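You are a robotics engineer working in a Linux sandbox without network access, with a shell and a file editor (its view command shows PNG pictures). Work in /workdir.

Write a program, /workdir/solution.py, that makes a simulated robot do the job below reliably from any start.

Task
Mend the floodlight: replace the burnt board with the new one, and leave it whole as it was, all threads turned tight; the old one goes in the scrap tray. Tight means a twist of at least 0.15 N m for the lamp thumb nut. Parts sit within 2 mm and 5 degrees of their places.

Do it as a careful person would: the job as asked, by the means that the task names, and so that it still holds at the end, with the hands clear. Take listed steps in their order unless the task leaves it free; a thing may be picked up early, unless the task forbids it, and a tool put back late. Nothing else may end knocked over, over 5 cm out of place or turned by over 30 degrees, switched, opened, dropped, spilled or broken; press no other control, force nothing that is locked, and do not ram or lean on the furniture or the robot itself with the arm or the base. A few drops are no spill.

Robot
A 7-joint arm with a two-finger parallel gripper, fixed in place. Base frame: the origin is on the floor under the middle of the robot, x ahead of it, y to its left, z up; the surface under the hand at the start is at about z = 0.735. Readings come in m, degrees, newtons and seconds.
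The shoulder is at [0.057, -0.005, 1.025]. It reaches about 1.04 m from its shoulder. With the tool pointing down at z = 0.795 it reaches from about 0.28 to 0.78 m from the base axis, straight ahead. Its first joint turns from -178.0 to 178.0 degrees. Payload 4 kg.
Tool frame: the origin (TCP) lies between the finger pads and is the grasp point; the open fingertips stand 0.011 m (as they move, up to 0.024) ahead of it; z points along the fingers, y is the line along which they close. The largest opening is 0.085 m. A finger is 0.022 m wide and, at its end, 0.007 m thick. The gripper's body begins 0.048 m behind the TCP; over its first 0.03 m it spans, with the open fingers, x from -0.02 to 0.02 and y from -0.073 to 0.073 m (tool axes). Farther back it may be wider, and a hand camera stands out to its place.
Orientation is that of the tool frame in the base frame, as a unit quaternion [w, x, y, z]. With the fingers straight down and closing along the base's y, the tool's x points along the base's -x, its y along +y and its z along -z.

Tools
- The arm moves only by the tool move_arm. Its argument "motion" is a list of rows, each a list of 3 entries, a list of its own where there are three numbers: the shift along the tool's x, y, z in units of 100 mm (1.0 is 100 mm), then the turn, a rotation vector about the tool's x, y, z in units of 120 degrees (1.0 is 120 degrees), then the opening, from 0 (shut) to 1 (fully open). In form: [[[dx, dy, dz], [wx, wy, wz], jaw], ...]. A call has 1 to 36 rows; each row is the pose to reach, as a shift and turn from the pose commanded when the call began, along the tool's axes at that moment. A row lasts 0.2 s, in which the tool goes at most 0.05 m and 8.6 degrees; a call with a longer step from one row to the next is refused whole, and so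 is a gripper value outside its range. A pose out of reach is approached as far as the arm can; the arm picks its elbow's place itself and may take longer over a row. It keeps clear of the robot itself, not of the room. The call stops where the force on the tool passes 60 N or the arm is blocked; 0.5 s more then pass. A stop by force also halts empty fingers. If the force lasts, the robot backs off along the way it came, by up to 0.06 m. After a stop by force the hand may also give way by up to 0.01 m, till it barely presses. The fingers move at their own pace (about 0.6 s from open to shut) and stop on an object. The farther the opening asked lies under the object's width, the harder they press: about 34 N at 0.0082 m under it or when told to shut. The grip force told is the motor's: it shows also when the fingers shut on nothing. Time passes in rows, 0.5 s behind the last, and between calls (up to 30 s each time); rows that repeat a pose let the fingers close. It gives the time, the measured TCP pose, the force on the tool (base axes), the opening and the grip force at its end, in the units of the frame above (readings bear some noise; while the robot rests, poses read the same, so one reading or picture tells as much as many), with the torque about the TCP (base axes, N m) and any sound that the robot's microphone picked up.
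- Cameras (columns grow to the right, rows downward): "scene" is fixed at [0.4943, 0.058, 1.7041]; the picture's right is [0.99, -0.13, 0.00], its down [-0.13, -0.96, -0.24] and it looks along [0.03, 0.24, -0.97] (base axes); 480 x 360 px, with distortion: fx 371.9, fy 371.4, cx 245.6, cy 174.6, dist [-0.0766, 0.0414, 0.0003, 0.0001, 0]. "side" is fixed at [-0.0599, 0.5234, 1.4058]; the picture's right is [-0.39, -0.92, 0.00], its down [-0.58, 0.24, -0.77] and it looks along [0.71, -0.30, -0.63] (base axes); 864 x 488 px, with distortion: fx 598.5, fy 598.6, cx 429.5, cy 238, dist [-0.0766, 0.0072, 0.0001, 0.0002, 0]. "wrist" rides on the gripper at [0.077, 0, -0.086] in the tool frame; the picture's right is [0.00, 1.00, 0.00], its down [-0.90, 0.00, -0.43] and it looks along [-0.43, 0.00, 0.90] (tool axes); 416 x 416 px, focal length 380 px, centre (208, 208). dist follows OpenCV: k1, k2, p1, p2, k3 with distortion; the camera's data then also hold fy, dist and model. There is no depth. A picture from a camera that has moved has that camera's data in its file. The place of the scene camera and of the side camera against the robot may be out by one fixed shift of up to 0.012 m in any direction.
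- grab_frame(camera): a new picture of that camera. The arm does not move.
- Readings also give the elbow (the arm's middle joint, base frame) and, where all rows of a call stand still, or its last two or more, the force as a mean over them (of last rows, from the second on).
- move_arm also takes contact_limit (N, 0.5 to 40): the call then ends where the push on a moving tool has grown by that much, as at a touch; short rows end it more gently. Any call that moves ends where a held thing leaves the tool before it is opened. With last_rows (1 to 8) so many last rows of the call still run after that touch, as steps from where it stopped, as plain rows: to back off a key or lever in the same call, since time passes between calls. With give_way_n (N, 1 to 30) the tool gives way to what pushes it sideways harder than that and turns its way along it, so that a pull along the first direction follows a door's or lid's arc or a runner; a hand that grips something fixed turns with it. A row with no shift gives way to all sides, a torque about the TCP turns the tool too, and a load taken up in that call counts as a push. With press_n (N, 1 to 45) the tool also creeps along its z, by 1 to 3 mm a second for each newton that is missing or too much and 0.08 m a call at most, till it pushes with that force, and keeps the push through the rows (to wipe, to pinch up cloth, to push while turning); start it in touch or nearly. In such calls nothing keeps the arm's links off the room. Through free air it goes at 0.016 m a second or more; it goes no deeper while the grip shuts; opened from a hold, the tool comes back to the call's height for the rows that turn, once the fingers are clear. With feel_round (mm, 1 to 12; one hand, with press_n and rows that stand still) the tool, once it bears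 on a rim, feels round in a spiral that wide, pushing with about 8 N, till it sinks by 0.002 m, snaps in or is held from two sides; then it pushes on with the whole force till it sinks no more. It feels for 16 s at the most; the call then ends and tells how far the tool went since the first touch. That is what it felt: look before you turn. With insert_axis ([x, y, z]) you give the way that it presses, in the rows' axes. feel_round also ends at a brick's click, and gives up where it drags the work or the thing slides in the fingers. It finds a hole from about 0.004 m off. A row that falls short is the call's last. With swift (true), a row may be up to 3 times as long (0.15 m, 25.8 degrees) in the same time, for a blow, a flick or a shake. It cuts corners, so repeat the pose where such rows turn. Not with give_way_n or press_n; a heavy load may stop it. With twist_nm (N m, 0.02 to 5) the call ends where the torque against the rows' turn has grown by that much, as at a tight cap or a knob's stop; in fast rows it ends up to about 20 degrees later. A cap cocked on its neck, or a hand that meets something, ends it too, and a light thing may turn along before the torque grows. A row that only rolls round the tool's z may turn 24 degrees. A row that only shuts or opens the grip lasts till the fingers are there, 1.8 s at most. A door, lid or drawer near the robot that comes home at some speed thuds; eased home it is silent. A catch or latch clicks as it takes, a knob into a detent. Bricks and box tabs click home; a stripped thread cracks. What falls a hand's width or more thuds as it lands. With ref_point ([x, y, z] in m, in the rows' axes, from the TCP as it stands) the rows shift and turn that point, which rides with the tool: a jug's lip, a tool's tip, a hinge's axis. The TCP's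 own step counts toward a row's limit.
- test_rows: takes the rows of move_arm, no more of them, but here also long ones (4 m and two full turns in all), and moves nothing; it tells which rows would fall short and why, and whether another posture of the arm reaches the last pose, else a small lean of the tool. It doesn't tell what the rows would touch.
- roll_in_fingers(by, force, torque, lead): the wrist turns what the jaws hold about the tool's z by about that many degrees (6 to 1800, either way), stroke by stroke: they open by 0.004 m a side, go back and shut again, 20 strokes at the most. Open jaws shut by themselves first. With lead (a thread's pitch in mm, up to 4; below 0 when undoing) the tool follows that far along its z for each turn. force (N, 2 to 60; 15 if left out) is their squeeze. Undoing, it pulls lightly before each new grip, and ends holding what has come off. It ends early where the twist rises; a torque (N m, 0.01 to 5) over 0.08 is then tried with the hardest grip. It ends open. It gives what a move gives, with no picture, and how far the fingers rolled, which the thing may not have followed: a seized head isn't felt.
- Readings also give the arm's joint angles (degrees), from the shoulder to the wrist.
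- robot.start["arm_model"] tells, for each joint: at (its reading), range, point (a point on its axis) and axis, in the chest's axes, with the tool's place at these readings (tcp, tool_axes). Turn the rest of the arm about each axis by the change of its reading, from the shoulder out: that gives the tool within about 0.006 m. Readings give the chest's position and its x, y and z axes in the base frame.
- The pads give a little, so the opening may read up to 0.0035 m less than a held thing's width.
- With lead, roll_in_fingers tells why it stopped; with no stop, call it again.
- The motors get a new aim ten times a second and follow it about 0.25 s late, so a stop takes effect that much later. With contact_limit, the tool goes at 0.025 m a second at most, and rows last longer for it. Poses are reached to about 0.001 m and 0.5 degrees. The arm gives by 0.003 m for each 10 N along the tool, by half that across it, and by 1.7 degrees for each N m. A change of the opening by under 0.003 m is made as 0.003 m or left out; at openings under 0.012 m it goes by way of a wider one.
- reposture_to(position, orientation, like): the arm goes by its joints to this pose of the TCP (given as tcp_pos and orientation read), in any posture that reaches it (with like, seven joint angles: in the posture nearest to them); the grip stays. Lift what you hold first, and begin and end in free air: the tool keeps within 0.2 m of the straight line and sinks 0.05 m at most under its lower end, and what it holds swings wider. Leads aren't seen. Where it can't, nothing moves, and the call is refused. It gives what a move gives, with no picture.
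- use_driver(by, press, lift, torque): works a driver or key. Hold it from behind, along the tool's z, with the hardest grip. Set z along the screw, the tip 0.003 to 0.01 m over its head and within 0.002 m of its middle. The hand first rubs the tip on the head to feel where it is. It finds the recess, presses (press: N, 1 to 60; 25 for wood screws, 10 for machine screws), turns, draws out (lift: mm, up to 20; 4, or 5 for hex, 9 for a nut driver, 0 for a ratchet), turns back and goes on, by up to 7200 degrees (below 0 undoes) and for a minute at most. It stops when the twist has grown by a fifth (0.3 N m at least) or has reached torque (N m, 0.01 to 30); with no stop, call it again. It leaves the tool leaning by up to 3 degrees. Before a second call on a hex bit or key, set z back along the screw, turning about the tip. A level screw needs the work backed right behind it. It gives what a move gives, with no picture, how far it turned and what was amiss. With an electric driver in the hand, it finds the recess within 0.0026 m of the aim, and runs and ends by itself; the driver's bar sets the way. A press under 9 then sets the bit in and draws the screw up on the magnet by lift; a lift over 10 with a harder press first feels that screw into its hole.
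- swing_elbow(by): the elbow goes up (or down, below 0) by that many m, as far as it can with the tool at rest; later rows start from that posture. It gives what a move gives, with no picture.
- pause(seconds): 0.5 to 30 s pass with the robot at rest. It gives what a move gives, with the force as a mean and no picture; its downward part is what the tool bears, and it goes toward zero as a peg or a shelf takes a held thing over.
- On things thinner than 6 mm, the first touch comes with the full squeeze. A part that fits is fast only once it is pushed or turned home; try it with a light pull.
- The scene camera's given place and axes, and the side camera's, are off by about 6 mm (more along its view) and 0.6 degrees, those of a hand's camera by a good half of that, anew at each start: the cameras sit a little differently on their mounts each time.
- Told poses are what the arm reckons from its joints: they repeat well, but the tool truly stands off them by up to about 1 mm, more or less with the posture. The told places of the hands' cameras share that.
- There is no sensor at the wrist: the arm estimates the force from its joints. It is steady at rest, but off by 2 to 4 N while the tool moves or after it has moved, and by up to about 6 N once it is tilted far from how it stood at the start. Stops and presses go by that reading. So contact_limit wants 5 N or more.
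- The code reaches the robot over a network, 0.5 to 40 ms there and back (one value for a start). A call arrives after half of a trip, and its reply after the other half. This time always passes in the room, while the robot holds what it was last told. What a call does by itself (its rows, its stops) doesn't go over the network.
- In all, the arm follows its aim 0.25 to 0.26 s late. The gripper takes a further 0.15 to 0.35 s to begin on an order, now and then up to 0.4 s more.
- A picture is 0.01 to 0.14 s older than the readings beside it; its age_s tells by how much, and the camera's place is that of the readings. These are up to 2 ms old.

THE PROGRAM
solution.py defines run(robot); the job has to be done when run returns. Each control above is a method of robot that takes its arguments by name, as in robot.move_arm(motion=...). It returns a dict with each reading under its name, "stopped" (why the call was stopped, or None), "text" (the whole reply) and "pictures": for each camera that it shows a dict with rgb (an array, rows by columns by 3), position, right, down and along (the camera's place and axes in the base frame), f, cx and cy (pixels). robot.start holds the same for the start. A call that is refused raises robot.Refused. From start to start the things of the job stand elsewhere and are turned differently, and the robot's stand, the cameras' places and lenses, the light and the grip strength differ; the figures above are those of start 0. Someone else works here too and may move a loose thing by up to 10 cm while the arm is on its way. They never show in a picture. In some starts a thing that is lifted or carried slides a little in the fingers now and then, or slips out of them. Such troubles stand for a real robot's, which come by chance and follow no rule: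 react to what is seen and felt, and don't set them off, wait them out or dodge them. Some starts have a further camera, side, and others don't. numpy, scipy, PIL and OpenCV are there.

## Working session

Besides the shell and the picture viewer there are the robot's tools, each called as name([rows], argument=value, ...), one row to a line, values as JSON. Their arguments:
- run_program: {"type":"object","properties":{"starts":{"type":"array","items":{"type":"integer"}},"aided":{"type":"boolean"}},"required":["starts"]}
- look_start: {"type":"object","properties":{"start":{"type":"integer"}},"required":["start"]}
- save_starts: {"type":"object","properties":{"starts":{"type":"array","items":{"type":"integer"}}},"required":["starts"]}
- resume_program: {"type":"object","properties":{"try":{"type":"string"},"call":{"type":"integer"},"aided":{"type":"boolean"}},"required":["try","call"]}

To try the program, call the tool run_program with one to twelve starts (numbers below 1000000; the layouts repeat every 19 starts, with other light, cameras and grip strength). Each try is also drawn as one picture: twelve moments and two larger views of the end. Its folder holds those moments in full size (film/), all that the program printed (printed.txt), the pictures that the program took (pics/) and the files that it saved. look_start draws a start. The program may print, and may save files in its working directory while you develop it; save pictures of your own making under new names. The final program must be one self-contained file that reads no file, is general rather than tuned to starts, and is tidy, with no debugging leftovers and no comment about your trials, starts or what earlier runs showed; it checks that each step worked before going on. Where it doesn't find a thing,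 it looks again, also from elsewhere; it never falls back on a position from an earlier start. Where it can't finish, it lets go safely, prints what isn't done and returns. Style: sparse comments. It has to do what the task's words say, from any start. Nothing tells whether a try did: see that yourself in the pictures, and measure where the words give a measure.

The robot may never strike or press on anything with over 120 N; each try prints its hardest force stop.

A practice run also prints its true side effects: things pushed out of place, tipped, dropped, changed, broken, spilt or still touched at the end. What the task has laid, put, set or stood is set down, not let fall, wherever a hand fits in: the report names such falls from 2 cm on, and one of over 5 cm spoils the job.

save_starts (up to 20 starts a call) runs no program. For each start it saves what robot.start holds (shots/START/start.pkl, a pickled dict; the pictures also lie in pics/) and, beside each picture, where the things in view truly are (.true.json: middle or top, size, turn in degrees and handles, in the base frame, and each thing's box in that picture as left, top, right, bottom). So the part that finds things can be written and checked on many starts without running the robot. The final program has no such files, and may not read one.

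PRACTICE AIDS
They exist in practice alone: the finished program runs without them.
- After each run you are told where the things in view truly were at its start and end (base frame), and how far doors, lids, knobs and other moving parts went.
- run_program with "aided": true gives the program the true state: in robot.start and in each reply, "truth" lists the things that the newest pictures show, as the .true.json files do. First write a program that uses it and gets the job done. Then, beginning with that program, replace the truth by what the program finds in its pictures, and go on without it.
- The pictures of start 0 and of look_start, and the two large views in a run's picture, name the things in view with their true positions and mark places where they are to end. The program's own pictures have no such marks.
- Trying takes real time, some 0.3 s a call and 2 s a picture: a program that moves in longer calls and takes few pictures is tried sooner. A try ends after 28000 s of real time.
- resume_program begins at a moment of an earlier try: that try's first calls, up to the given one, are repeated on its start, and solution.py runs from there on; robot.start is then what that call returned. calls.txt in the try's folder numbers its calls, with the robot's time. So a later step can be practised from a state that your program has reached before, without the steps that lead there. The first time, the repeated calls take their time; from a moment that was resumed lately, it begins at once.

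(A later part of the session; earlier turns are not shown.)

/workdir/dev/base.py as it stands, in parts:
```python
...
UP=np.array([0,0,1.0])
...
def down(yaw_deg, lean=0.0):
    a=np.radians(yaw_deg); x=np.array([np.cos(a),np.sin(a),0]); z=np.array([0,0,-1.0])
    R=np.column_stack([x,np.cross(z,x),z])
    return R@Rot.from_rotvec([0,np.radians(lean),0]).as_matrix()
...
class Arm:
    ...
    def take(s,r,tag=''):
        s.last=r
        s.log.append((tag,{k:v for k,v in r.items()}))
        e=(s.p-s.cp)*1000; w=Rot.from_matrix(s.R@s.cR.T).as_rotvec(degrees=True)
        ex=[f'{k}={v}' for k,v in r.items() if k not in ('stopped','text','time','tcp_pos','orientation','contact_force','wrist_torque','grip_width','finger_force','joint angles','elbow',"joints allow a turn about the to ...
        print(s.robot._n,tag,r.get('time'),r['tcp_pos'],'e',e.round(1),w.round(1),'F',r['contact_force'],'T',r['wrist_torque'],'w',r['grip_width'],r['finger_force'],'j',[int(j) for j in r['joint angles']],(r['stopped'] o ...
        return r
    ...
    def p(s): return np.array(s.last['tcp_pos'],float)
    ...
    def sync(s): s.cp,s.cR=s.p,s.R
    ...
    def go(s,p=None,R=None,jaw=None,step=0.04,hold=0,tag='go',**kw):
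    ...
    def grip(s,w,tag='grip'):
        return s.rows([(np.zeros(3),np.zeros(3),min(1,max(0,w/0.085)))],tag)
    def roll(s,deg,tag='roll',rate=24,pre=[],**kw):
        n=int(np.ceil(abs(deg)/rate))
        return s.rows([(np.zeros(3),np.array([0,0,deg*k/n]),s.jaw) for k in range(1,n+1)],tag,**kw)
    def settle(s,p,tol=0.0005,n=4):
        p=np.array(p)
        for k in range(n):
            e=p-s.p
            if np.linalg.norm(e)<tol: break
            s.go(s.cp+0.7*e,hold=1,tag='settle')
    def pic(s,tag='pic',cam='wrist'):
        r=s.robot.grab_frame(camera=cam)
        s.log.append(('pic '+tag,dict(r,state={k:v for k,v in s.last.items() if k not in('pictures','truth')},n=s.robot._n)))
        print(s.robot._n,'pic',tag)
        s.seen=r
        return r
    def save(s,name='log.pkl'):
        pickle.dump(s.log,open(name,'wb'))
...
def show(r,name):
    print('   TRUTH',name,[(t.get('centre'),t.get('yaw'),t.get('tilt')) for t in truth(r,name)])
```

```bash
cd /workdir; sed -e "s/stopped in row \([0-9]*\):.*/STOP\1/" runs/004_start1/printed.txt | grep -v ' pic ' | sed -n '1,40p;62,92p' | cut -c1-200
```

```text
2 go 2.9 [0.5765, 0.2942, 1.0012] e [0.  0.7 1.2] [ 0.2 -0.1 -0.1] F [1.8, 0.3, -0.7] T [-0.12, 0.38, 0.01] w 0.0853 0.0 j [34, 41, 11, 53, -7, 85, 109] 
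4 go 5.0 [0.5763, 0.2931, 0.9299] e [-0.2 -0.4 -0.1] [ 0.2 -0.1 -0.1] F [-0.1, 1.4, 1.2] T [-0.09, 0.04, 0.06] w 0.0853 0.1 j [35, 43, 12, 62, -8, 73, 111] 
6 go 6.3 [0.577, 0.2933, 0.8697] e [ 0.5 -0.2 -0.3] [ 0.1 -0.  -0.1] F [0.8, 0.1, 0.7] T [0.09, 0.18, 0.07] w 0.0853 0.1 j [34, 47, 11, 68, -8, 65, 111] 
8 roll 8.0 [0.5766, 0.2942, 0.8702] e [0.1 0.7 0.2] [ 0.  -0.1 -0.4] F [0.5, 1.1, -0.1] T [-0.24, 0.23, 0.05] w 0.0853 0.0 j [59, 63, 74, 69, -60, 86, 50] 
10 roll 10.1 [0.5768, 0.2936, 0.8702] e [0.3 0.1 0.2] [-0.  -0.1 -0.1] F [2.0, 1.9, 0.6] T [-0.43, 0.29, 0.06] w 0.0853 0.1 j [60, 69, 86, 69, -69, 93, -36] 
12 go 11.4 [0.5763, 0.293, 0.9304] e [-0.2 -0.5  0.4] [-0.  -0.1  0.1] F [1.3, 0.8, 0.3] T [0.01, 0.22, 0.21] w 0.0853 0.1 j [59, 65, 88, 64, -66, 99, -38] 
14 roll 13.1 [0.5772, 0.2933, 0.9305] e [ 0.7 -0.2  0.5] [-0.1 -0.   0.4] F [-0.2, -0.1, 0.7] T [0.02, -0.14, -0.04] w 0.0853 0.1 j [40, 45, 24, 62, -17, 75, 26] 
16 roll 14.7 [0.5767, 0.2938, 0.9296] e [ 0.2  0.3 -0.4] [-0.  -0.1  0.2] F [-0.5, -0.2, 0.3] T [0.12, -0.12, 0.12] w 0.0853 0.0 j [10, 51, -44, 61, 33, 79, 85] 
18 go 16.8 [0.5763, 0.294, 0.8446] e [-0.2  0.5 -0.4] [-0.1  0.   0.1] F [-0.2, 1.0, 1.2] T [-0.05, 0.01, 0.07] w 0.0403 0.0 j [10, 55, -41, 68, 36, 68, 82] 
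19 touch 19.9 [0.5771, 0.2936, 0.8375] e [0.6 0.1 5.5] [-0.1  0.   0.1] F [0.2, -0.3, 3.1] T [0.19, 0.22, 0.12] w 0.0403 0.0 j [10, 56, -41, 68, 36, 68, 82] STOP13
21 go 20.6 [0.5767, 0.2937, 0.8692] e [ 0.2  0.2 -0.8] [-0.1  0.   0.1] F [0.2, 1.2, 2.1] T [-0.09, -0.06, 0.26] w 0.0403 0.1 j [10, 54, -42, 66, 35, 71, 83] 
22 go 21.6 [0.5414, 0.329, 0.87] e [0.3 0.1 0. ] [-0.3 -0.   0.1] F [0.4, 0.5, 1.8] T [-0.08, 0.01, 0.03] w 0.0356 0.1 j [14, 52, -42, 69, 34, 70, 78] 
24 roll 25.4 [0.5413, 0.3295, 0.87] e [0.2 0.6 0. ] [ 0.2 -0.3  0.1] F [0.6, 0.7, -0.4] T [-0.11, 0.16, 0.22] w 0.0356 0.0 j [61, 56, 60, 72, -47, 76, -90] 
25 go 26.7 [0.5414, 0.3291, 0.8406] e [ 0.3  0.2 -0.4] [ 0.2 -0.2  0.2] F [0.3, -0.6, 1.0] T [0.04, 0.21, 0.15] w 0.0356 0.1 j [61, 58, 58, 74, -49, 73, -89] 
27 grip 27.8 [0.5406, 0.3288, 0.8409] e [-0.5 -0.1 -0.1] [ 0.2 -0.2 -0.3] F [-1.9, -0.9, 1.8] T [0.13, 0.22, 0.17] w 0.0241 28.2 j [61, 57, 58, 74, -49, 73, -89] 
28 break 28.9 [0.5407, 0.3288, 0.8409] e [-0.4 -0.1 -0.1] [ 0.2  0.  -0.2] F [-2.7, -0.9, 2.4] T [0.13, 0.23, 0.1] w 0.0241 28.0 j [60, 57, 57, 74, -48, 73, -87] 
29 break 30.0 [0.5407, 0.3289, 0.8409] e [-0.4  0.  -0.1] [-0.1  0.1 -0.3] F [-2.7, 0.2, 1.2] T [-0.03, 0.15, 0.09] w 0.0241 28.1 j [60, 57, 57, 73, -47, 73, -84] 
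30 break 31.1 [0.5407, 0.3288, 0.8409] e [-0.4 -0.1 -0.1] [ 0.1  0.1 -0.1] F [-1.4, -1.0, 0.0] T [0.04, 0.19, -0.24] w 0.0241 27.6 j [60, 57, 56, 73, -47, 73, -81] 
31 break 32.2 [0.5407, 0.3288, 0.8409] e [-0.4 -0.1 -0.1] [0.2 0.3 0.1] F [-2.3, -0.1, 2.2] T [-0.01, 0.27, -0.25] w 0.0241 28.2 j [60, 57, 55, 73, -46, 72, -78] 
32 roll 32.9 [0.5407, 0.3288, 0.8409] e [-0.4 -0.1 -0.1] [ 0.3  0.2 -0. ] F [-2.2, -0.6, 2.5] T [0.08, 0.13, 0.08] w 0.0241 27.3 j [59, 56, 54, 73, -45, 72, -67] 
33 pull 33.6 [0.5407, 0.3288, 0.8409] e [-0.4 -0.1 -2.6] [0.3 0.2 0.1] F [-2.0, -0.9, -0.5] T [0.2, 0.13, 0.06] w 0.0241 28.4 j [59, 56, 54, 73, -46, 72, -67] 
34 roll 37.9 [0.5406, 0.3288, 0.8417] e [-0.5 -0.1 -1.8] [ 0.1 -0.1  0.4] F [-5.7, 0.6, -3.9] T [0.13, 0.0, 0.19] w 0.0241 28.0 j [7, 63, -63, 71, 55, 76, 132] 
   TRUTH lamp thumb nut [([0.541, 0.329, 0.823], -116.0, 0), ([0.612, 0.258, 0.822], -45.0, 0)]
36 grip 39.8 [0.5409, 0.3287, 0.842] e [-0.2 -0.2 -1.5] [ 0.  -0.1  0.9] F [-0.5, -0.1, 0.4] T [0.06, 0.06, 0.27] w 0.0328 0.1 j [7, 63, -62, 71, 54, 76, 133] 
37 roll 44.6 [0.5414, 0.3294, 0.8436] e [0.3 0.5 0.1] [ 0.1 -0.2 -0.1] F [-0.3, 1.2, 1.4] T [-0.3, 0.07, 0.06] w 0.0328 0.1 j [63, 60, 65, 74, -54, 77, -87] 
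38 go 45.5 [0.5417, 0.3291, 0.8416] e [ 0.6  0.2 -0.2] [ 0.1 -0.2  0.1] F [0.3, 2.1, 1.4] T [-0.39, 0.11, 0.03] w 0.0328 0.0 j [63, 60, 64, 74, -54, 77, -87] 
39 grip 46.6 [0.5408, 0.3292, 0.8414] e [-0.3  0.3 -0.4] [ 0.  -0.2  0.1] F [-1.9, 0.9, 2.4] T [-0.32, 0.13, 0.05] w 0.0245 27.4 j [63, 60, 64, 74, -54, 77, -87] 
40 pull 47.3 [0.5408, 0.3292, 0.8414] e [-0.3  0.3 -2.9] [-0.1 -0.1  0.1] F [-1.5, 1.1, -4.6] T [-0.25, 0.12, 0.02] w 0.0245 28.2 j [63, 60, 64, 74, -54, 77, -87] 
41 roll 51.9 [0.5409, 0.3291, 0.8421] e [-0.2  0.2 -2.2] [ 0.  -0.2  0. ] F [-2.7, 1.4, -5.4] T [-0.07, 0.17, 0.1] w 0.0245 27.7 j [6, 65, -67, 71, 59, 78, 130] 
42 grip 54.1 [0.5411, 0.3291, 0.8424] e [-0.   0.2 -1.9] [ 0.2 -0.3  0.5] F [0.7, 0.5, 2.0] T [0.05, 0.31, 0.13] w 0.0331 0.1 j [6, 65, -67, 71, 59, 78, 131] 
43 roll 59.0 [0.5412, 0.3292, 0.8443] e [0.1 0.3 0. ] [ 0.  -0.2  0.1] F [1.1, 0.6, 1.5] T [-0.09, 0.2, -0.09] w 0.0331 0.0 j [61, 58, 60, 73, -49, 74, -89] 
44 go 59.7 [0.5411, 0.3288, 0.8421] e [-0.  -0.1 -0.5] [ 0.  -0.2  0.2] F [1.1, 0.6, 1.9] T [-0.22, 0.25, 0.02] w 0.0331 0.1 j [61, 58, 59, 74, -49, 74, -89] 
45 grip 60.8 [0.5407, 0.3289, 0.8423] e [-0.4  0.  -0.3] [0.  0.  0.2] F [-0.6, 0.0, 2.2] T [-0.1, 0.25, 0.02] w 0.0241 28.1 j [61, 58, 59, 73, -49, 74, -89] 
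46 pull 61.5 [0.5407, 0.3289, 0.8423] e [-0.4  0.  -2.8] [0.  0.  0.2] F [-1.2, 0.2, -4.5] T [-0.02, 0.28, 0.0] w 0.0241 27.8 j [61, 58, 59, 74, -49, 74, -89] 
47 roll 66.1 [0.5409, 0.329, 0.8429] e [-0.2  0.1 -2.2] [-0.1 -0.1  0. ] F [-1.5, 0.3, -6.6] T [0.18, 0.29, 0.0] w 0.0241 27.7 j [8, 63, -63, 71, 55, 76, 132] 
48 grip 68.0 [0.5411, 0.3289, 0.8432] e [-0.   0.  -1.9] [-0.1 -0.1  0. ] F [-0.5, 0.2, 1.0] T [0.09, 0.0, 0.1] w 0.0328 0.1 j [8, 62, -63, 71, 54, 76, 132] 
49 roll 72.8 [0.5412, 0.3294, 0.8446] e [ 0.1  0.5 -0.5] [-0.   0.2 -0.1] F [0.9, 0.9, 0.4] T [-0.07, 0.22, 0.0] w 0.0328 0.1 j [62, 60, 64, 73, -53, 77, -87] 
50 go 73.5 [0.5414, 0.329, 0.8434] e [0.3 0.1 0. ] [ 0.1  0.2 -0. ] F [0.6, 1.0, 0.5] T [-0.13, 0.14, 0.06] w 0.0328 0.1 j [62, 60, 64, 73, -53, 77, -87] 
51 grip 74.6 [0.541, 0.329, 0.8433] e [-0.1  0.1 -0.1] [0.1 0.4 0.1] F [-1.0, 0.4, 0.1] T [-0.06, 0.35, 0.1] w 0.0245 28.1 j [62, 60, 64, 73, -53, 77, -87] 
52 pull 75.3 [0.541, 0.329, 0.8433] e [-0.1  0.1 -2.6] [-0.   0.3  0.1] F [-1.2, 0.6, -3.8] T [-0.03, 0.39, 0.11] w 0.0245 27.9 j [62, 60, 64, 73, -53, 77, -87] 
74 go 122.6 [0.5409, 0.3289, 0.8463] e [-0.2  0.  -1.3] [0.1 0.  0.4] F [-6.5, 2.6, -4.3] T [-0.41, -0.2, 0.27] w 0.0245 28.2 j [6, 65, -68, 70, 59, 79, 131] 
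75 grip 124.5 [0.5412, 0.3289, 0.8468] e [ 0.1  0.  -0.8] [0.  0.  0.6] F [1.0, 2.0, 1.2] T [-0.25, 0.26, 0.28] w 0.0331 0.0 j [6, 65, -68, 70, 58, 79, 131] 
76 roll 129.2 [0.5414, 0.3294, 0.8474] e [ 0.3  0.5 -0.2] [ 0.1 -0.1 -0.1] F [0.0, 0.3, 0.1] T [0.09, 0.16, 0.22] w 0.0331 0.1 j [63, 61, 68, 73, -56, 79, -86] 
77 go 129.9 [0.5415, 0.329, 0.8469] e [0.4 0.1 0.3] [0.1 0.1 0.1] F [0.1, 0.2, 0.1] T [0.09, 0.19, 0.14] w 0.0331 0.0 j [63, 61, 67, 73, -56, 79, -86] 
78 grip 131.0 [0.5409, 0.329, 0.8471] e [-0.2  0.1  0.5] [ 0.1  0.2 -0.1] F [-1.5, 0.1, 0.9] T [0.01, 0.25, 0.07] w 0.0245 27.6 j [63, 61, 67, 73, -56, 79, -86] 
79 pull 131.7 [0.541, 0.329, 0.8471] e [-0.1  0.1 -2. ] [-0.   0.3 -0. ] F [-2.2, 0.2, -3.4] T [0.02, 0.23, 0.08] w 0.0245 28.0 j [63, 61, 67, 73, -56, 79, -86] 
80 roll 136.2 [0.5409, 0.3302, 0.8488] e [-0.2  1.3 -0.3] [0.3 0.6 0.4] F [-0.7, 1.9, 1.2] T [-0.1, 0.15, 0.22] w 0.0241 27.8 j [7, 65, -68, 69, 58, 80, 131] 
   TRUTH lamp thumb nut [([0.54, 0.33, 0.831], 98.0, 2), ([0.612, 0.258, 0.822], -45.0, 0)]
82 test 136.9 [0.5414, 0.3294, 0.8521] e [ 0.3  0.5 -0.3] [-0.3 -0.1  0. ] F [-0.8, 0.6, 0.5] T [-0.09, 0.14, 0.16] w 0.0241 28.1 j [7, 64, -68, 70, 58, 80, 131] 
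83 go 137.6 [0.5412, 0.3293, 0.865] e [0.1 0.4 0. ] [-0.3 -0.1  0. ] F [0.5, 1.0, 0.5] T [-0.2, 0.09, 0.07] w 0.0241 27.7 j [7, 63, -68, 69, 57, 81, 131] 
85 go 140.0 [0.4881, 0.2548, 0.8648] e [-0.   0.2 -0.2] [ 0.2 -0.2  0.1] F [0.9, 1.2, 0.8] T [0.03, 0.31, -0.09] w 0.0241 27.7 j [-1, 51, -59, 90, 46, 66, 67] 
86 go 141.1 [0.4886, 0.2546, 0.7675] e [ 0.5 -0.  -0.5] [ 0.1 -0.   0.2] F [0.1, 1.3, 0.8] T [-0.3, 0.0, 0.15] w 0.0241 27.6 j [1, 59, -53, 94, 55, 56, 61] 
88 go 144.1 [0.4885, 0.2544, 0.7606] e [ 0.4 -0.2  5.6] [ 0.1 -0.1  0.2] F [-0.1, 1.6, 2.1] T [-0.34, 0.0, 0.04] w 0.0241 27.5 j [1, 59, -52, 94, 55, 55, 60] STOP12
89 grip 145.2 [0.4884, 0.2544, 0.7606] e [ 0.3 -0.2  0. ] [ 0.1 -0.   0.2] F [0.0, 1.7, 1.7] T [-0.35, -0.01, 0.03] w 0.0349 0.0 j [1, 59, -52, 94, 55, 55, 60] 
90 go 145.9 [0.4879, 0.2551, 0.8] e [-0.2  0.5  0. ] [ 0.3 -0.2  0.2] F [-0.1, 0.7, -0.1] T [0.02, 0.17, 0.12] w 0.0349 0.1 j [0, 56, -55, 93, 52, 59, 63] 
   TRUTH lamp thumb nut [([0.488, 0.255, 0.742], 32.0, 0), ([0.612, 0.258, 0.822], -45.0, 0)]
92 go 146.9 [0.4888, 0.2542, 0.8702] e [ 0.7 -0.4  0.2] [ 0.2 -0.2  0.2] F [0.5, 1.0, 0.4] T [-0.12, 0.21, 0.11] w 0.0349 0.0 j [-1, 50, -59, 89, 46, 66, 67] 
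93 go 148.4 [0.612, 0.2578, 0.8697] e [ 0.1 -0.3 -0.3] [ 0.1 -0.1  0.2] F [-1.0, -0.2, -0.5] T [0.1, -0.06, 0.11] w 0.0349 0.0 j [3, 60, -56, 62, 47, 78, 83] 
95 roll 152.3 [0.612, 0.2586, 0.8701] e [0.1 0.5 0.1] [-0.  -0.2 -0.2] F [-0.2, -0.2, 1.0] T [-0.01, 0.07, 0.28] w 0.0349 0.1 j [47, 56, 53, 64, -43, 77, -92] 
96 go 153.6 [0.6117, 0.2582, 0.8412] e [-0.2  0.1  0.2] [-0.1 -0.1  0.2] F [1.0, 0.5, 1.7] T [0.07, 0.24, 0.22] w 0.0349 0.1 j [47, 58, 51, 66, -44, 74, -91] 
98 grip 154.7 [0.6113, 0.2582, 0.8414] e [-0.6  0.1  0.4] [-0.2  0.   0.2] F [-0.8, 0.7, 2.0] T [0.08, 0.29, 0.22] w 0.0241 27.8 j [47, 58, 51, 66, -44, 74, -91] 
99 break 155.8 [0.6113, 0.2582, 0.8414] e [-0.6  0.1  0.4] [-0.2 -0.  -0.2] F [-2.0, -0.8, 1.5] T [0.16, 0.3, 0.21] w 0.0241 27.6 j [47, 58, 51, 66, -43, 73, -88] 
100 break 156.9 [0.6113, 0.2582, 0.8414] e [-0.6  0.1  0.4] [-0.2 -0.  -0.2] F [-3.4, -0.9, 3.6] T [0.05, 0.04, -0.12] w 0.0241 27.5 j [46, 58, 50, 66, -43, 73, -86] 
101 break 158.0 [0.6113, 0.2582, 0.8414] e [-0.6  0.1  0.4] [-0.2 -0.  -0.2] F [-4.6, 0.4, 2.7] T [-0.08, -0.35, -0.03] w 0.0241 27.9 j [46, 57, 50, 66, -42, 73, -83] 
102 break 159.1 [0.6113, 0.2583, 0.8414] e [-0.6  0.2  0.4] [-0.2 -0.  -0.2] F [-4.3, 1.5, 3.4] T [-0.31, -0.09, 0.01] w 0.0241 27.8 j [46, 57, 49, 66, -41, 73, -80] 
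103 roll 159.8 [0.6113, 0.2583, 0.8414] e [-0.6  0.2  0.4] [-0.2 -0.  -0.3] F [-4.1, 1.1, 1.4] T [0.07, 0.04, 0.01] w 0.0241 27.8 j [46, 57, 47, 66, -40, 72, -69] 
104 pull 160.5 [0.6113, 0.2583, 0.8414] e [-0.6  0.2 -2.1] [-0.2 -0.  -0.1] F [-3.3, 1.1, -2.2] T [0.03, 0.03, 0.03] w 0.0241 28.3 j [46, 57, 47, 66, -40, 72, -69] 
105 roll 164.8 [0.6113, 0.2582, 0.8423] e [-0.6  0.1 -1.2] [-0.1 -0.2  0.1] F [-4.1, 0.9, -4.6] T [0.26, 0.12, 0.08] w 0.0241 27.8 j [1, 65, -63, 64, 56, 79, 139] 
   TRUTH lamp thumb nut [([0.488, 0.255, 0.742], 32.0, 0), ([0.612, 0.258, 0.823], -118.0, 0)]
107 grip 166.4 [0.6116, 0.2581, 0.8427] e [-0.3 -0.  -0.8] [ 0.  -0.2  0.1] F [0.7, -1.2, 0.9] T [0.29, 0.18, 0.25] w 0.0328 0.1 j [1, 65, -63, 64, 56, 79, 139] 
108 roll 171.1 [0.6124, 0.2584, 0.8438] e [0.5 0.3 0.3] [-0.  -0.2 -0.3] F [0.7, 0.1, 0.1] T [0.09, 0.22, 0.1] w 0.0328 0.1 j [49, 60, 57, 66, -48, 76, -89] 
```

```bash
cd /workdir; cat > lm.py <<'E'
import sys,cv2,numpy as np,pickle,re,glob
run=glob.glob(f'runs/{sys.argv[1]}*')[0]; pat=sys.argv[2]; sc=float(sys.argv[3]); nc=int(sys.argv[4])
lo=int(sys.argv[5]) if len(sys.argv)>5 else 0; hi=int(sys.argv[6]) if len(sys.argv)>6 else 10**9
log=pickle.load(open(run+'/log.pkl','rb'))
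ims=[]
for tag,r in log:
    if tag.startswith('pic') and re.search(pat,tag) and lo<=r['n']<=hi:
        im=list(r['pictures'].values())[0]['rgb'][:,:,::-1]
        im=cv2.resize(im,None,fx=sc,fy=sc,interpolation=cv2.INTER_CUBIC if sc>=1 else cv2.INTER_AREA)
        cv2.putText(im,f"{r['n']} {tag[4:]}",(3,14),0,0.5,(0,255,255),1); ims.append(im)
h=max(i.shape[0] for i in ims); w=max(i.shape[1] for i in ims)
ims=[cv2.copyMakeBorder(i,0,h-i.shape[0],0,w-i.shape[1],0) for i in ims]
while len(ims)%nc: ims.append(ims[0]*0)
cv2.imwrite('v/m.png',np.vstack([np.hstack(ims[i:i+nc]) for i in range(0,len(ims),nc)]))
print(len(ims))
E
python3 lm.py 004 'lamp|gripped|held |down |bare' 0.75 6 150 275
```

```text
42
```

View /workdir/v/m.png

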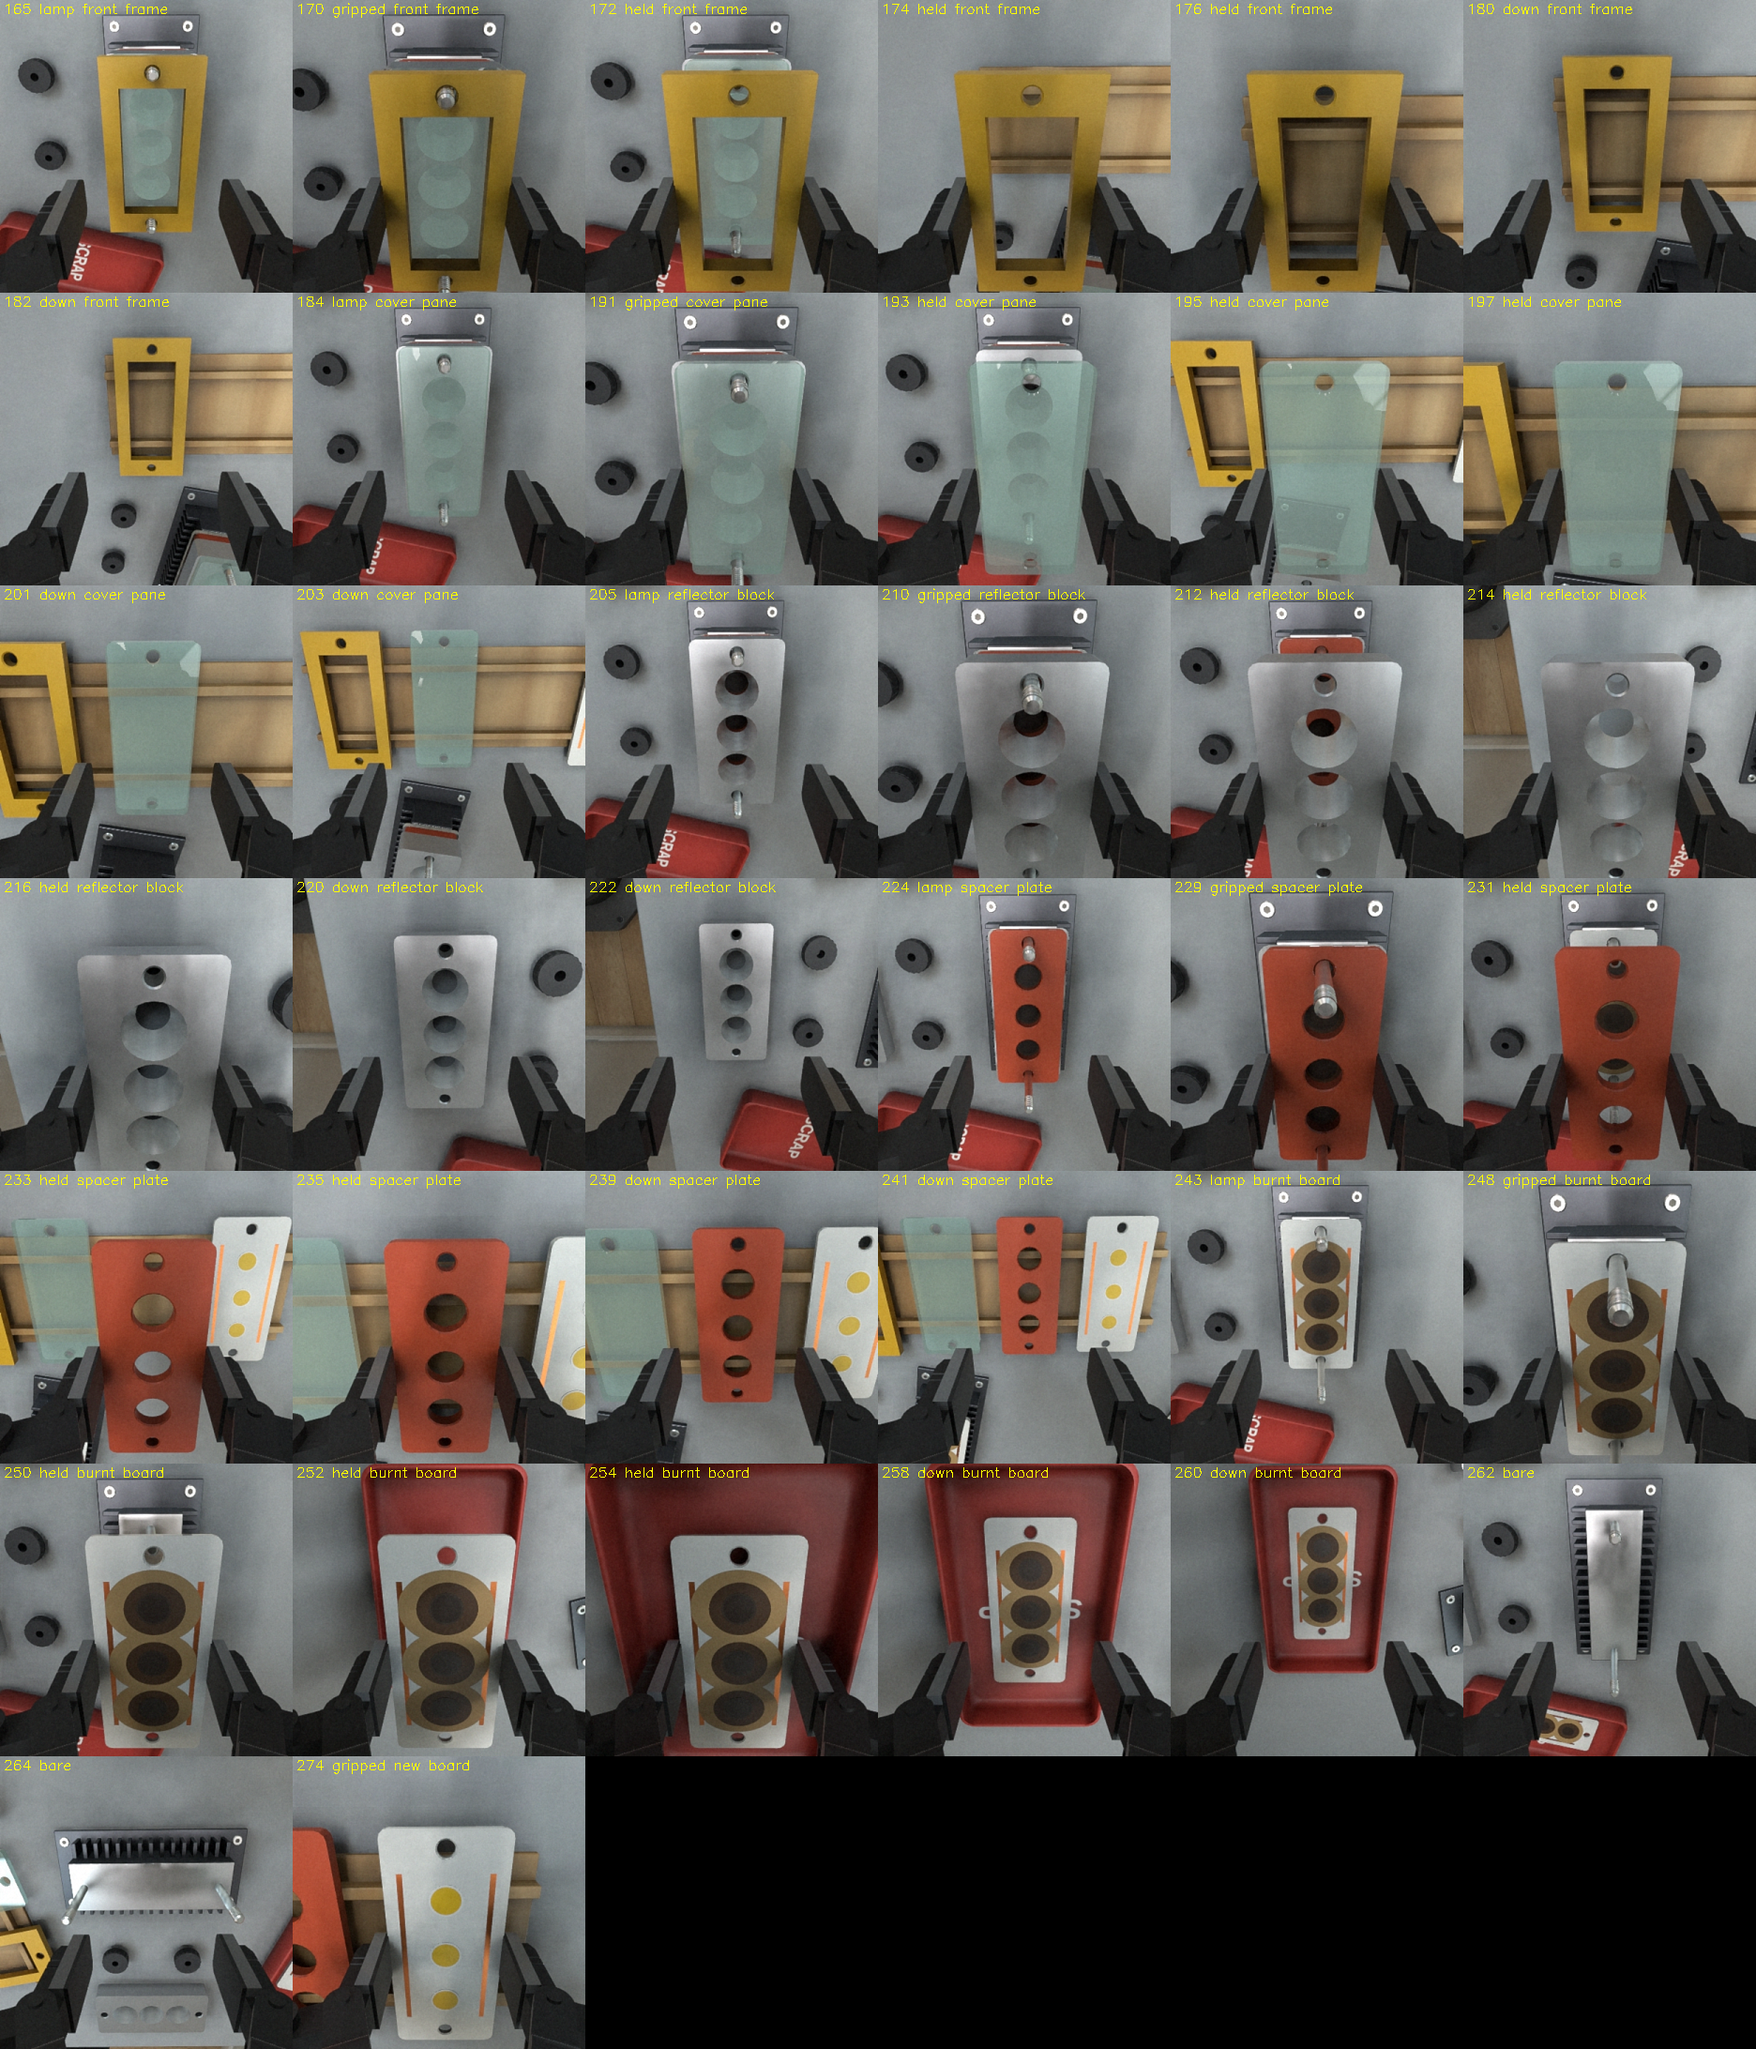

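```bash
cd /workdir; sed -e "s/stopped in row \([0-9]*\):.*/STOP\1/" runs/004_start1/printed.txt | grep -v ' pic ' | awk '$1>=166 && $1<=312' | grep -E 'grip|insert|slide|seat|STOP' | cut -c1-170; tail -3 runs/004_start1/calls.txt
cat > dev/e4.py <<'E'
def run(robot):
    a=Arm(robot)
    try: job(robot,a)
    finally: a.save()
def job(robot,a):
    L=np.array([0.5765,0.2935])
    u=np.array([1,-1])/2**.5; v=np.array([1,1])/2**.5
    N=[L-0.05*u,L+0.05*u]
    Q=[[0.4882,0.2546],[0.538,0.205]]
    for i,(n,q) in enumerate(zip(N,Q)):
        a.go([*q,0.87],down(135),jaw=0.037/0.085)
        a.go([*q,0.80],hold=1); a.pic('findnut')
        a.go([*q,0.7608],step=0.01,hold=1); a.pic('prenut'); a.grip(0); a.pic('nutheld')
        a.go([*q,0.86]); a.go([*n,0.87]); 
        j=list(a.last['joint angles']); 
        R=a.cR@Rot.from_rotvec([0,0,-(140-j[6])],degrees=True).as_matrix(); j[6]=140
        qq=Rot.from_matrix(R).as_quat()
        r=robot.reposture_to(position=[*n,0.87],orientation=[qq[3],*qq[:3]],like=j); a.cp=np.array([*n,0.87]); a.cR=R; a.take(r,'repost')
        a.pic('nutheld')
        a.go([*n,0.853],step=0.01,hold=1); a.settle([*n,0.853]); show(a.pic('nuthover'),'lamp thumb nut')
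        a.go(a.cp-0.012*UP,step=0.0007,contact_limit=6,tag='land'); show(a.pic('nutland'),'lamp thumb nut')
        z=a.p[2]
        if i==0:
            for k in range(10):
                a.go([*n,z-0.0018],tag='press')
                r=a.roll(288,twist_nm=0.5); 
                if k<3 or k>6: show(a.pic('stroke'),'lamp thumb nut')
                z=a.p[2]
                if r['stopped']: break
                if k==0:
                    a.go([*n,z+0.004],tag='test'); a.go([*n,z],tag='test')
                a.grip(0.033); a.roll(-288); a.go([*n,z]); a.grip(0.0215 if k>4 else 0)
                if k==6: break
            for k in range(30):
                r=a.roll(12,rate=3,tag='creep'); 
                if k%4==0: show(a.pic('stroke'),'lamp thumb nut')
                if k==20: a.grip(0.033); a.roll(-288); a.grip(0.0215)
                if r['wrist_torque'][2]>0.7: break
            show(a.pic('stroke'),'lamp thumb nut')
            r=robot.roll_in_fingers(by=200,force=20,torque=0.3,lead=1.0); a.take(r,'RIF'); a.sync(); print(r['text']); show(a.pic('stroke'),'lamp thumb nut')
        else:
            for k in range(7):
                a.go([*n,z-0.0018],tag='press')
                r=a.roll(288,twist_nm=0.5); 
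                z=a.p[2]
                a.grip(0.033); a.roll(-288); a.go([*n,z]); a.grip(0)
                if r['stopped']: break
            show(a.pic('stroke'),'lamp thumb nut')
            r=robot.roll_in_fingers(by=720,force=20,torque=0.3,lead=1.0); a.take(r,'RIF'); a.sync(); print(r['text']); show(a.pic('stroke'),'lamp thumb nut')
            r=robot.roll_in_fingers(by=30,force=20,torque=0.4,lead=1.0); a.take(r,'RIF'); a.sync(); print(r['text']); show(a.pic('stroke'),'lamp thumb nut')
        a.grip(0.035); a.go(a.cp+0.03*UP)
E
cat dev/base.py dev/e4.py > solution.py
```

```text
169 grip 280.5 [0.5765, 0.2937, 0.8252] e [0.  0.2 0.3] [-0.1  0.   0.2] F [0.0, -0.7, 1.5] T [0.3, 0.02, -0.01] w 0.0562 27.9 j [7, 61, -52, 68, 47, 71, 76] 
177 go 287.2 [0.4082, 0.3407, 0.765] e [0.2 0.3 4.1] [-0.1  0.   0. ] F [-1.3, 0.2, 3.1] T [-0.04, -0.26, 0.11] w 0.0562 27.7 j [14, 57, -51, 96, 54, 54, 59] STOP9
178 grip 288.3 [0.4082, 0.3406, 0.7649] e [ 0.2  0.2 -0.1] [-0.1  0.1  0. ] F [-1.3, 0.1, 2.9] T [-0.05, -0.25, 0.11] w 0.0634 0.1 j [14, 57, -51, 96, 54, 54, 59] 
190 grip 298.3 [0.5766, 0.2934, 0.823] e [ 0.3  0.  -0.7] [0.2 0.2 0.2] F [0.5, 1.4, 1.1] T [-0.16, 0.31, 0.23] w 0.05 27.9 j [6, 61, -52, 69, 47, 70, 76] 
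198 go 305.7 [0.4491, 0.4034, 0.769] e [0.3 0.1 3.8] [-0.1  0.  -0.1] F [0.3, 0.9, 3.1] T [-0.08, 0.24, 0.06] w 0.05 27.9 j [20, 63, -51, 79, 52, 62, 65] STOP10
199 grip 307.1 [0.4491, 0.4035, 0.769] e [0.3 0.2 0. ] [-0.1  0.  -0.1] F [0.5, 1.3, 2.4] T [-0.11, 0.23, 0.04] w 0.0572 0.2 j [20, 63, -51, 79, 52, 62, 65] 
209 grip 314.9 [0.5761, 0.2938, 0.8074] e [-0.4  0.3  0.1] [ 0.   0.1 -0. ] F [0.4, 1.9, 2.0] T [-0.17, 0.32, -0.02] w 0.054 27.5 j [6, 62, -52, 69, 48, 69, 75] 
217 go 322.6 [0.4669, 0.1845, 0.7592] e [0.  0.6 3.9] [ 0.   0.1 -0. ] F [1.6, 0.8, 0.7] T [-0.02, 0.37, 0.1] w 0.054 27.6 j [-6, 54, -49, 105, 55, 48, 63] STOP9
218 grip 323.7 [0.4669, 0.1845, 0.7592] e [0.  0.6 0. ] [ 0.   0.1 -0. ] F [1.6, 0.7, 1.0] T [-0.02, 0.35, 0.1] w 0.0612 0.0 j [-6, 54, -49, 105, 55, 48, 63] 
228 grip 331.7 [0.5765, 0.2936, 0.7989] e [0.  0.1 0.3] [ 0.1 -0.  -0. ] F [-1.5, 0.6, 1.1] T [-0.03, -0.07, 0.22] w 0.0479 28.3 j [7, 63, -51, 70, 48, 68, 75] 
236 go 340.6 [0.4866, 0.4615, 0.7698] e [0.2 0.4 4.2] [ 0.1 -0.  -0.1] F [0.4, 1.9, 0.8] T [-0.29, -0.04, 0.06] w 0.0479 27.6 j [27, 68, -50, 61, 50, 69, 72] STOP10
237 grip 341.7 [0.4866, 0.4615, 0.7698] e [0.2 0.4 0. ] [ 0.1 -0.  -0.1] F [0.5, 2.1, 0.6] T [-0.3, -0.05, 0.06] w 0.0554 0.1 j [27, 68, -50, 61, 50, 69, 72] 
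247 grip 349.8 [0.5765, 0.2936, 0.7903] e [ 0.   0.1 -0.4] [0.1 0.1 0.1] F [1.0, -0.6, 2.3] T [-0.01, 0.13, 0.2] w 0.0518 28.2 j [7, 63, -49, 70, 47, 66, 76] 
255 go 359.3 [0.6427, 0.1163, 0.7595] e [-0.3  0.3  3.8] [-0.1 -0.  -0.2] F [0.1, -0.1, 2.8] T [0.12, 0.22, 0.19] w 0.0518 27.8 j [-14, 71, -62, 71, 62, 71, 160] STOP10
256 grip 360.7 [0.6427, 0.1163, 0.7595] e [-0.3  0.3  0. ] [-0.1 -0.  -0.2] F [0.2, 0.0, 2.4] T [0.09, 0.22, 0.2] w 0.059 0.1 j [-14, 71, -62, 71, 62, 71, 160] 
273 grip 375.5 [0.5239, 0.5188, 0.7649] e [-0.1 -0.2  0.2] [-0.  -0.1 -0.2] F [1.0, 0.0, 0.7] T [-0.21, 0.28, 0.34] w 0.0518 26.9 j [37, 76, -48, 35, 48, 79, 83] 
281 insert 382.8 [0.5763, 0.2935, 0.8357] e [ 0.3 -0.5 -0.2] [ 0.1 -0.1  0.2] F [0.6, 0.4, 1.2] T [0.02, 0.1, 0.09] w 0.0518 27.5 j [7, 59, -51, 68, 45, 71, 77] 
283 slide 385.5 [0.5756, 0.294, 0.7932] e [-0.4  0.  -0.7] [ 0.1 -0.1  0.2] F [0.0, 0.2, 2.1] T [-0.01, 0.12, 0.16] w 0.0518 27.1 j [7, 62, -49, 70, 47, 66, 76] 
284 seat 387.4 [0.5761, 0.294, 0.7905] e [0.1 0.  2.6] [-0.  -0.1  0.2] F [-1.0, -0.8, 7.6] T [-0.12, 0.36, 0.18] w 0.0518 27.2 j [7, 62, -49, 70, 47, 66, 76] 
285 grip 388.9 [0.576, 0.294, 0.7904] e [-0.   0.   2.5] [ 0.1 -0.1  0.2] F [0.3, -0.1, 2.4] T [-0.02, 0.26, 0.19] w 0.0601 0.0 j [7, 62, -49, 70, 47, 66, 76] 
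296 grip 398.2 [0.4869, 0.4621, 0.77] e [-0.1  0.2 -0. ] [0.  0.  0.1] F [0.7, 0.8, 2.5] T [-0.02, 0.32, 0.17] w 0.0479 27.6 j [28, 68, -49, 61, 48, 69, 73] 
304 insert 405.3 [0.5762, 0.2936, 0.8405] e [-0.3  0.2 -0.5] [-0.1  0.1 -0. ] F [-0.8, 0.7, 2.4] T [-0.05, -0.21, 0.07] w 0.0479 27.4 j [7, 59, -51, 68, 44, 72, 78] 
306 slide 407.8 [0.5767, 0.2933, 0.8013] e [ 0.1 -0.1 -0.7] [-0.   0.3 -0. ] F [0.3, 0.5, 0.9] T [0.14, 0.2, -0.02] w 0.0479 27.3 j [7, 62, -49, 69, 46, 67, 77] 
307 seat 409.8 [0.5767, 0.2935, 0.7993] e [0.1 0.  3.3] [-0.1  0.1 -0. ] F [1.1, -0.6, 5.9] T [0.01, 0.27, 0.03] w 0.0479 28.4 j [7, 62, -49, 70, 46, 67, 76] 
308 grip 411.3 [0.5766, 0.2935, 0.7992] e [0.  0.  3.2] [-0.1  0.1 -0. ] F [0.7, -0.4, 1.3] T [0.06, 0.21, 0.08] w 0.0565 0.1 j [7, 62, -49, 70, 46, 67, 76] 
388 485.6 s move_arm
389 485.6 s grab_frame
390 485.6 s grab_frame
```

resume_program(try="004_start1", call=388, aided=true)

```text
start 1: the program ran to its end; ended at 788 s after 176 calls; force stops 0; side effects: none; picture: runs/005_start1/film.png
truly, at the start (base frame, m): new board middle [0.524, 0.519, 0.749], turned -33.0 degrees; spacer plate middle [0.576, 0.293, 0.78], turned -45.0 degrees; reflector block middle [0.576, 0.293, 0.792], turned -45.0 degrees; cover pane middle [0.576, 0.293, 0.804], turned -45.0 degrees; front frame middle [0.576, 0.293, 0.811], turned -45.0 degrees; lamp thumb nut middle [0.541, 0.329, 0.822], turned -45.0 degrees; lamp thumb nut middle [0.612, 0.258, 0.822], turned -45.0 degrees; burnt board middle [0.576, 0.293, 0.775], turned -45.0 degrees; scrap tray top [0.643, 0.116, 0.739], turned -62.0 degrees; o-ring tin middle [0.308, 0.506, 0.744], turned -37.0 degrees; ribbed parts rest middle [0.467, 0.431, 0.741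], turned -33.0 degrees; blue shipping box right front ear middle [0.194, 0.519, 0.736], turned to -0.0 degrees (shut 90.0, open 0.0); blue shipping box right side middle [0.256, 0.58, 0.736], turned to 0.0 degrees (shut 90.0, open 0.0); spare cell case middle [0.385, 0.583, 0.744], turned -49.0 degrees; blue shipping box right back ear middle [0.316, 0.641, 0.736], turned to 0.0 degrees (shut 90.0, open 0.0)
truly, at the end (base frame, m): new board middle [0.576, 0.294, 0.775], turned -45.0 degrees; spacer plate middle [0.577, 0.293, 0.78], turned -45.0 degrees; reflector block middle [0.577, 0.293, 0.792], turned -45.0 degrees; cover pane middle [0.577, 0.293, 0.804], turned -45.0 degrees; front frame middle [0.577, 0.294, 0.811], turned -45.0 degrees; lamp thumb nut middle [0.541, 0.329, 0.822], turned 50.0 degrees; lamp thumb nut middle [0.459, 0.165, 0.742], turned 40.0 degrees; burnt board middle [0.643, 0.116, 0.741], turned 28.0 degrees; scrap tray top [0.643, 0.116, 0.739], turned -62.0 degrees; scrap tray middle [0.643, 0.116, 0.747], turned -62.0 degrees; ribbed parts rest middle [0.467, 0.431, 0.741], turned -33.0 degrees; leaflet middle [0.837, 0.48, 0.868], turned -53.0 degrees; o-ring tin middle [0.308, 0.506, 0.744], turned -37.0 degrees; spare cell case middle [0.385, 0.583, 0.744], turned -49.0 degrees
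truly, parts that move: blue shipping box right front ear turns from 90 (shut) to 0 (open) degrees: -0 at the start, -0 to -0 on the way, -0 at the end; blue shipping box right side turns from 90 (shut) to 0 (open) degrees: 0 at the start, 0 to 0 on the way, 0 at the end; blue shipping box right back ear turns from 90 (shut) to 0 (open) degrees: 0 at the start, 0 to 0 on the way, 0 at the end; blue shipping box right lid wing turns from 90 (shut) to 0 (open) degrees: 0 at the start, 0 to 0 on the way, 0 at the end
, 0.2583, 0.8454] e [-0.2  0.2  0.5] [0.2 0.  0. ] F [1.0, 0.3, 1.1] T [-0.22, 0.01, 0.06] w 0.0328 0.0 j [0, 66, -66, 63, 58, 81, 141] 
169 go 780.9 [0.6116, 0.2582, 0.8472] e [-0.3  0.1  0.4] [ 0.1 -0.1 -0.2] F [1.0, 0.5, 0.1] T [-0.15, 0.04, 0.09] w 0.0328 0.0 j [0, 66, -66, 63, 58, 81, 141] 
170 grip 782.2 [0.6116, 0.2582, 0.8472] e [-0.3  0.1  0.4] [ 0.1 -0.1 -0.2] F [0.9, 0.5, 0.0] T [-0.14, 0.03, 0.08] w 0.0 22.8 j [0, 66, -66, 63, 58, 81, 141] 
171 pic stroke
   TRUTH lamp thumb nut [([0.541, 0.329, 0.822], 50.0, 0), ([0.459, 0.165, 0.742], 40.0, 0)]
172 RIF 784.2 [0.6116, 0.2582, 0.8472] e [-0.3  0.1  0.4] [ 0.1 -0.1 -0.2] F [0.9, 0.4, 0.0] T [-0.14, 0.02, 0.09] w 0.0 22.7 j [0, 66, -66, 63, 58, 81, 141] the jaws are shut, and hold nothing fingers rolled=0.0 strokes=0
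time: 784.2
tcp_pos: [0.6116, 0.2582, 0.8472]
orientation: [0.001, -0.154, 0.988, 0.001]
contact_force: [0.9, 0.4, 0.0]
mean force: [0.97, 0.46, 0.0]
wrist_torque: [-0.14, 0.02, 0.09]
grip_width: 0.0
finger_force: 22.7
joint angles: [0.7, 66.4, -66.3, 63.5, 58.0, 81.2, 141.1]
elbow: [0.4431, -0.0052, 1.1991]
chest position: [0.0001, -0.0001, 1.0249]
chest axes: [[1.0, 0.0, 0.0], [0.0, 1.0, 0.0], [0.0, 0.0, 1.0]]
fingers rolled: 0.0
strokes: 0
stopped: the jaws are shut, and hold nothing
173 pic stroke
   TRUTH lamp thumb nut [([0.541, 0.329, 0.822], 50.0, 0), ([0.459, 0.165, 0.742], 40.0, 0)]
174 RIF 786.3 [0.6116, 0.2582, 0.8472] e [0. 0. 0.] [0. 0. 0.] F [1.0, 0.5, 0.0] T [-0.14, 0.04, 0.08] w 0.0 22.9 j [0, 66, -66, 63, 58, 81, 141] the jaws are shut, and hold nothing fingers rolled=0.0 strokes=0
time: 786.3
tcp_pos: [0.6116, 0.2582, 0.8472]
orientation: [0.001, -0.154, 0.988, 0.001]
contact_force: [1.0, 0.5, 0.0]
mean force: [0.96, 0.48, 0.0]
wrist_torque: [-0.14, 0.04, 0.08]
grip_width: 0.0
finger_force: 22.9
joint angles: [0.7, 66.4, -66.3, 63.5, 58.0, 81.2, 141.1]
elbow: [0.4431, -0.0052, 1.1991]
chest position: [0.0001, -0.0001, 1.0249]
chest axes: [[1.0, 0.0, 0.0], [0.0, 1.0, 0.0], [0.0, 0.0, 1.0]]
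fingers rolled: 0.0
strokes: 0
stopped: the jaws are shut, and hold nothing
175 pic stroke
   TRUTH lamp thumb nut [([0.541, 0.329, 0.822], 50.0, 0), ([0.459, 0.165, 0.742], 40.0, 0)]
176 grip 787.4 [0.6116, 0.2582, 0.8472] e [0. 0. 0.] [0. 0. 0.] F [0.9, 0.4, 0.0] T [-0.12, 0.03, 0.08] w 0.0349 0.0 j [0, 66, -66, 63, 58, 81, 141] 
177 go 788.1 [0.612, 0.2582, 0.8765] e [ 0.4  0.  -0.7] [0. 0. 0.] F [1.7, 0.8, 1.2] T [0.0, 0.36, 0.18] w 0.0349 0.0 j [1, 64, -66, 61, 56, 84, 142]
```

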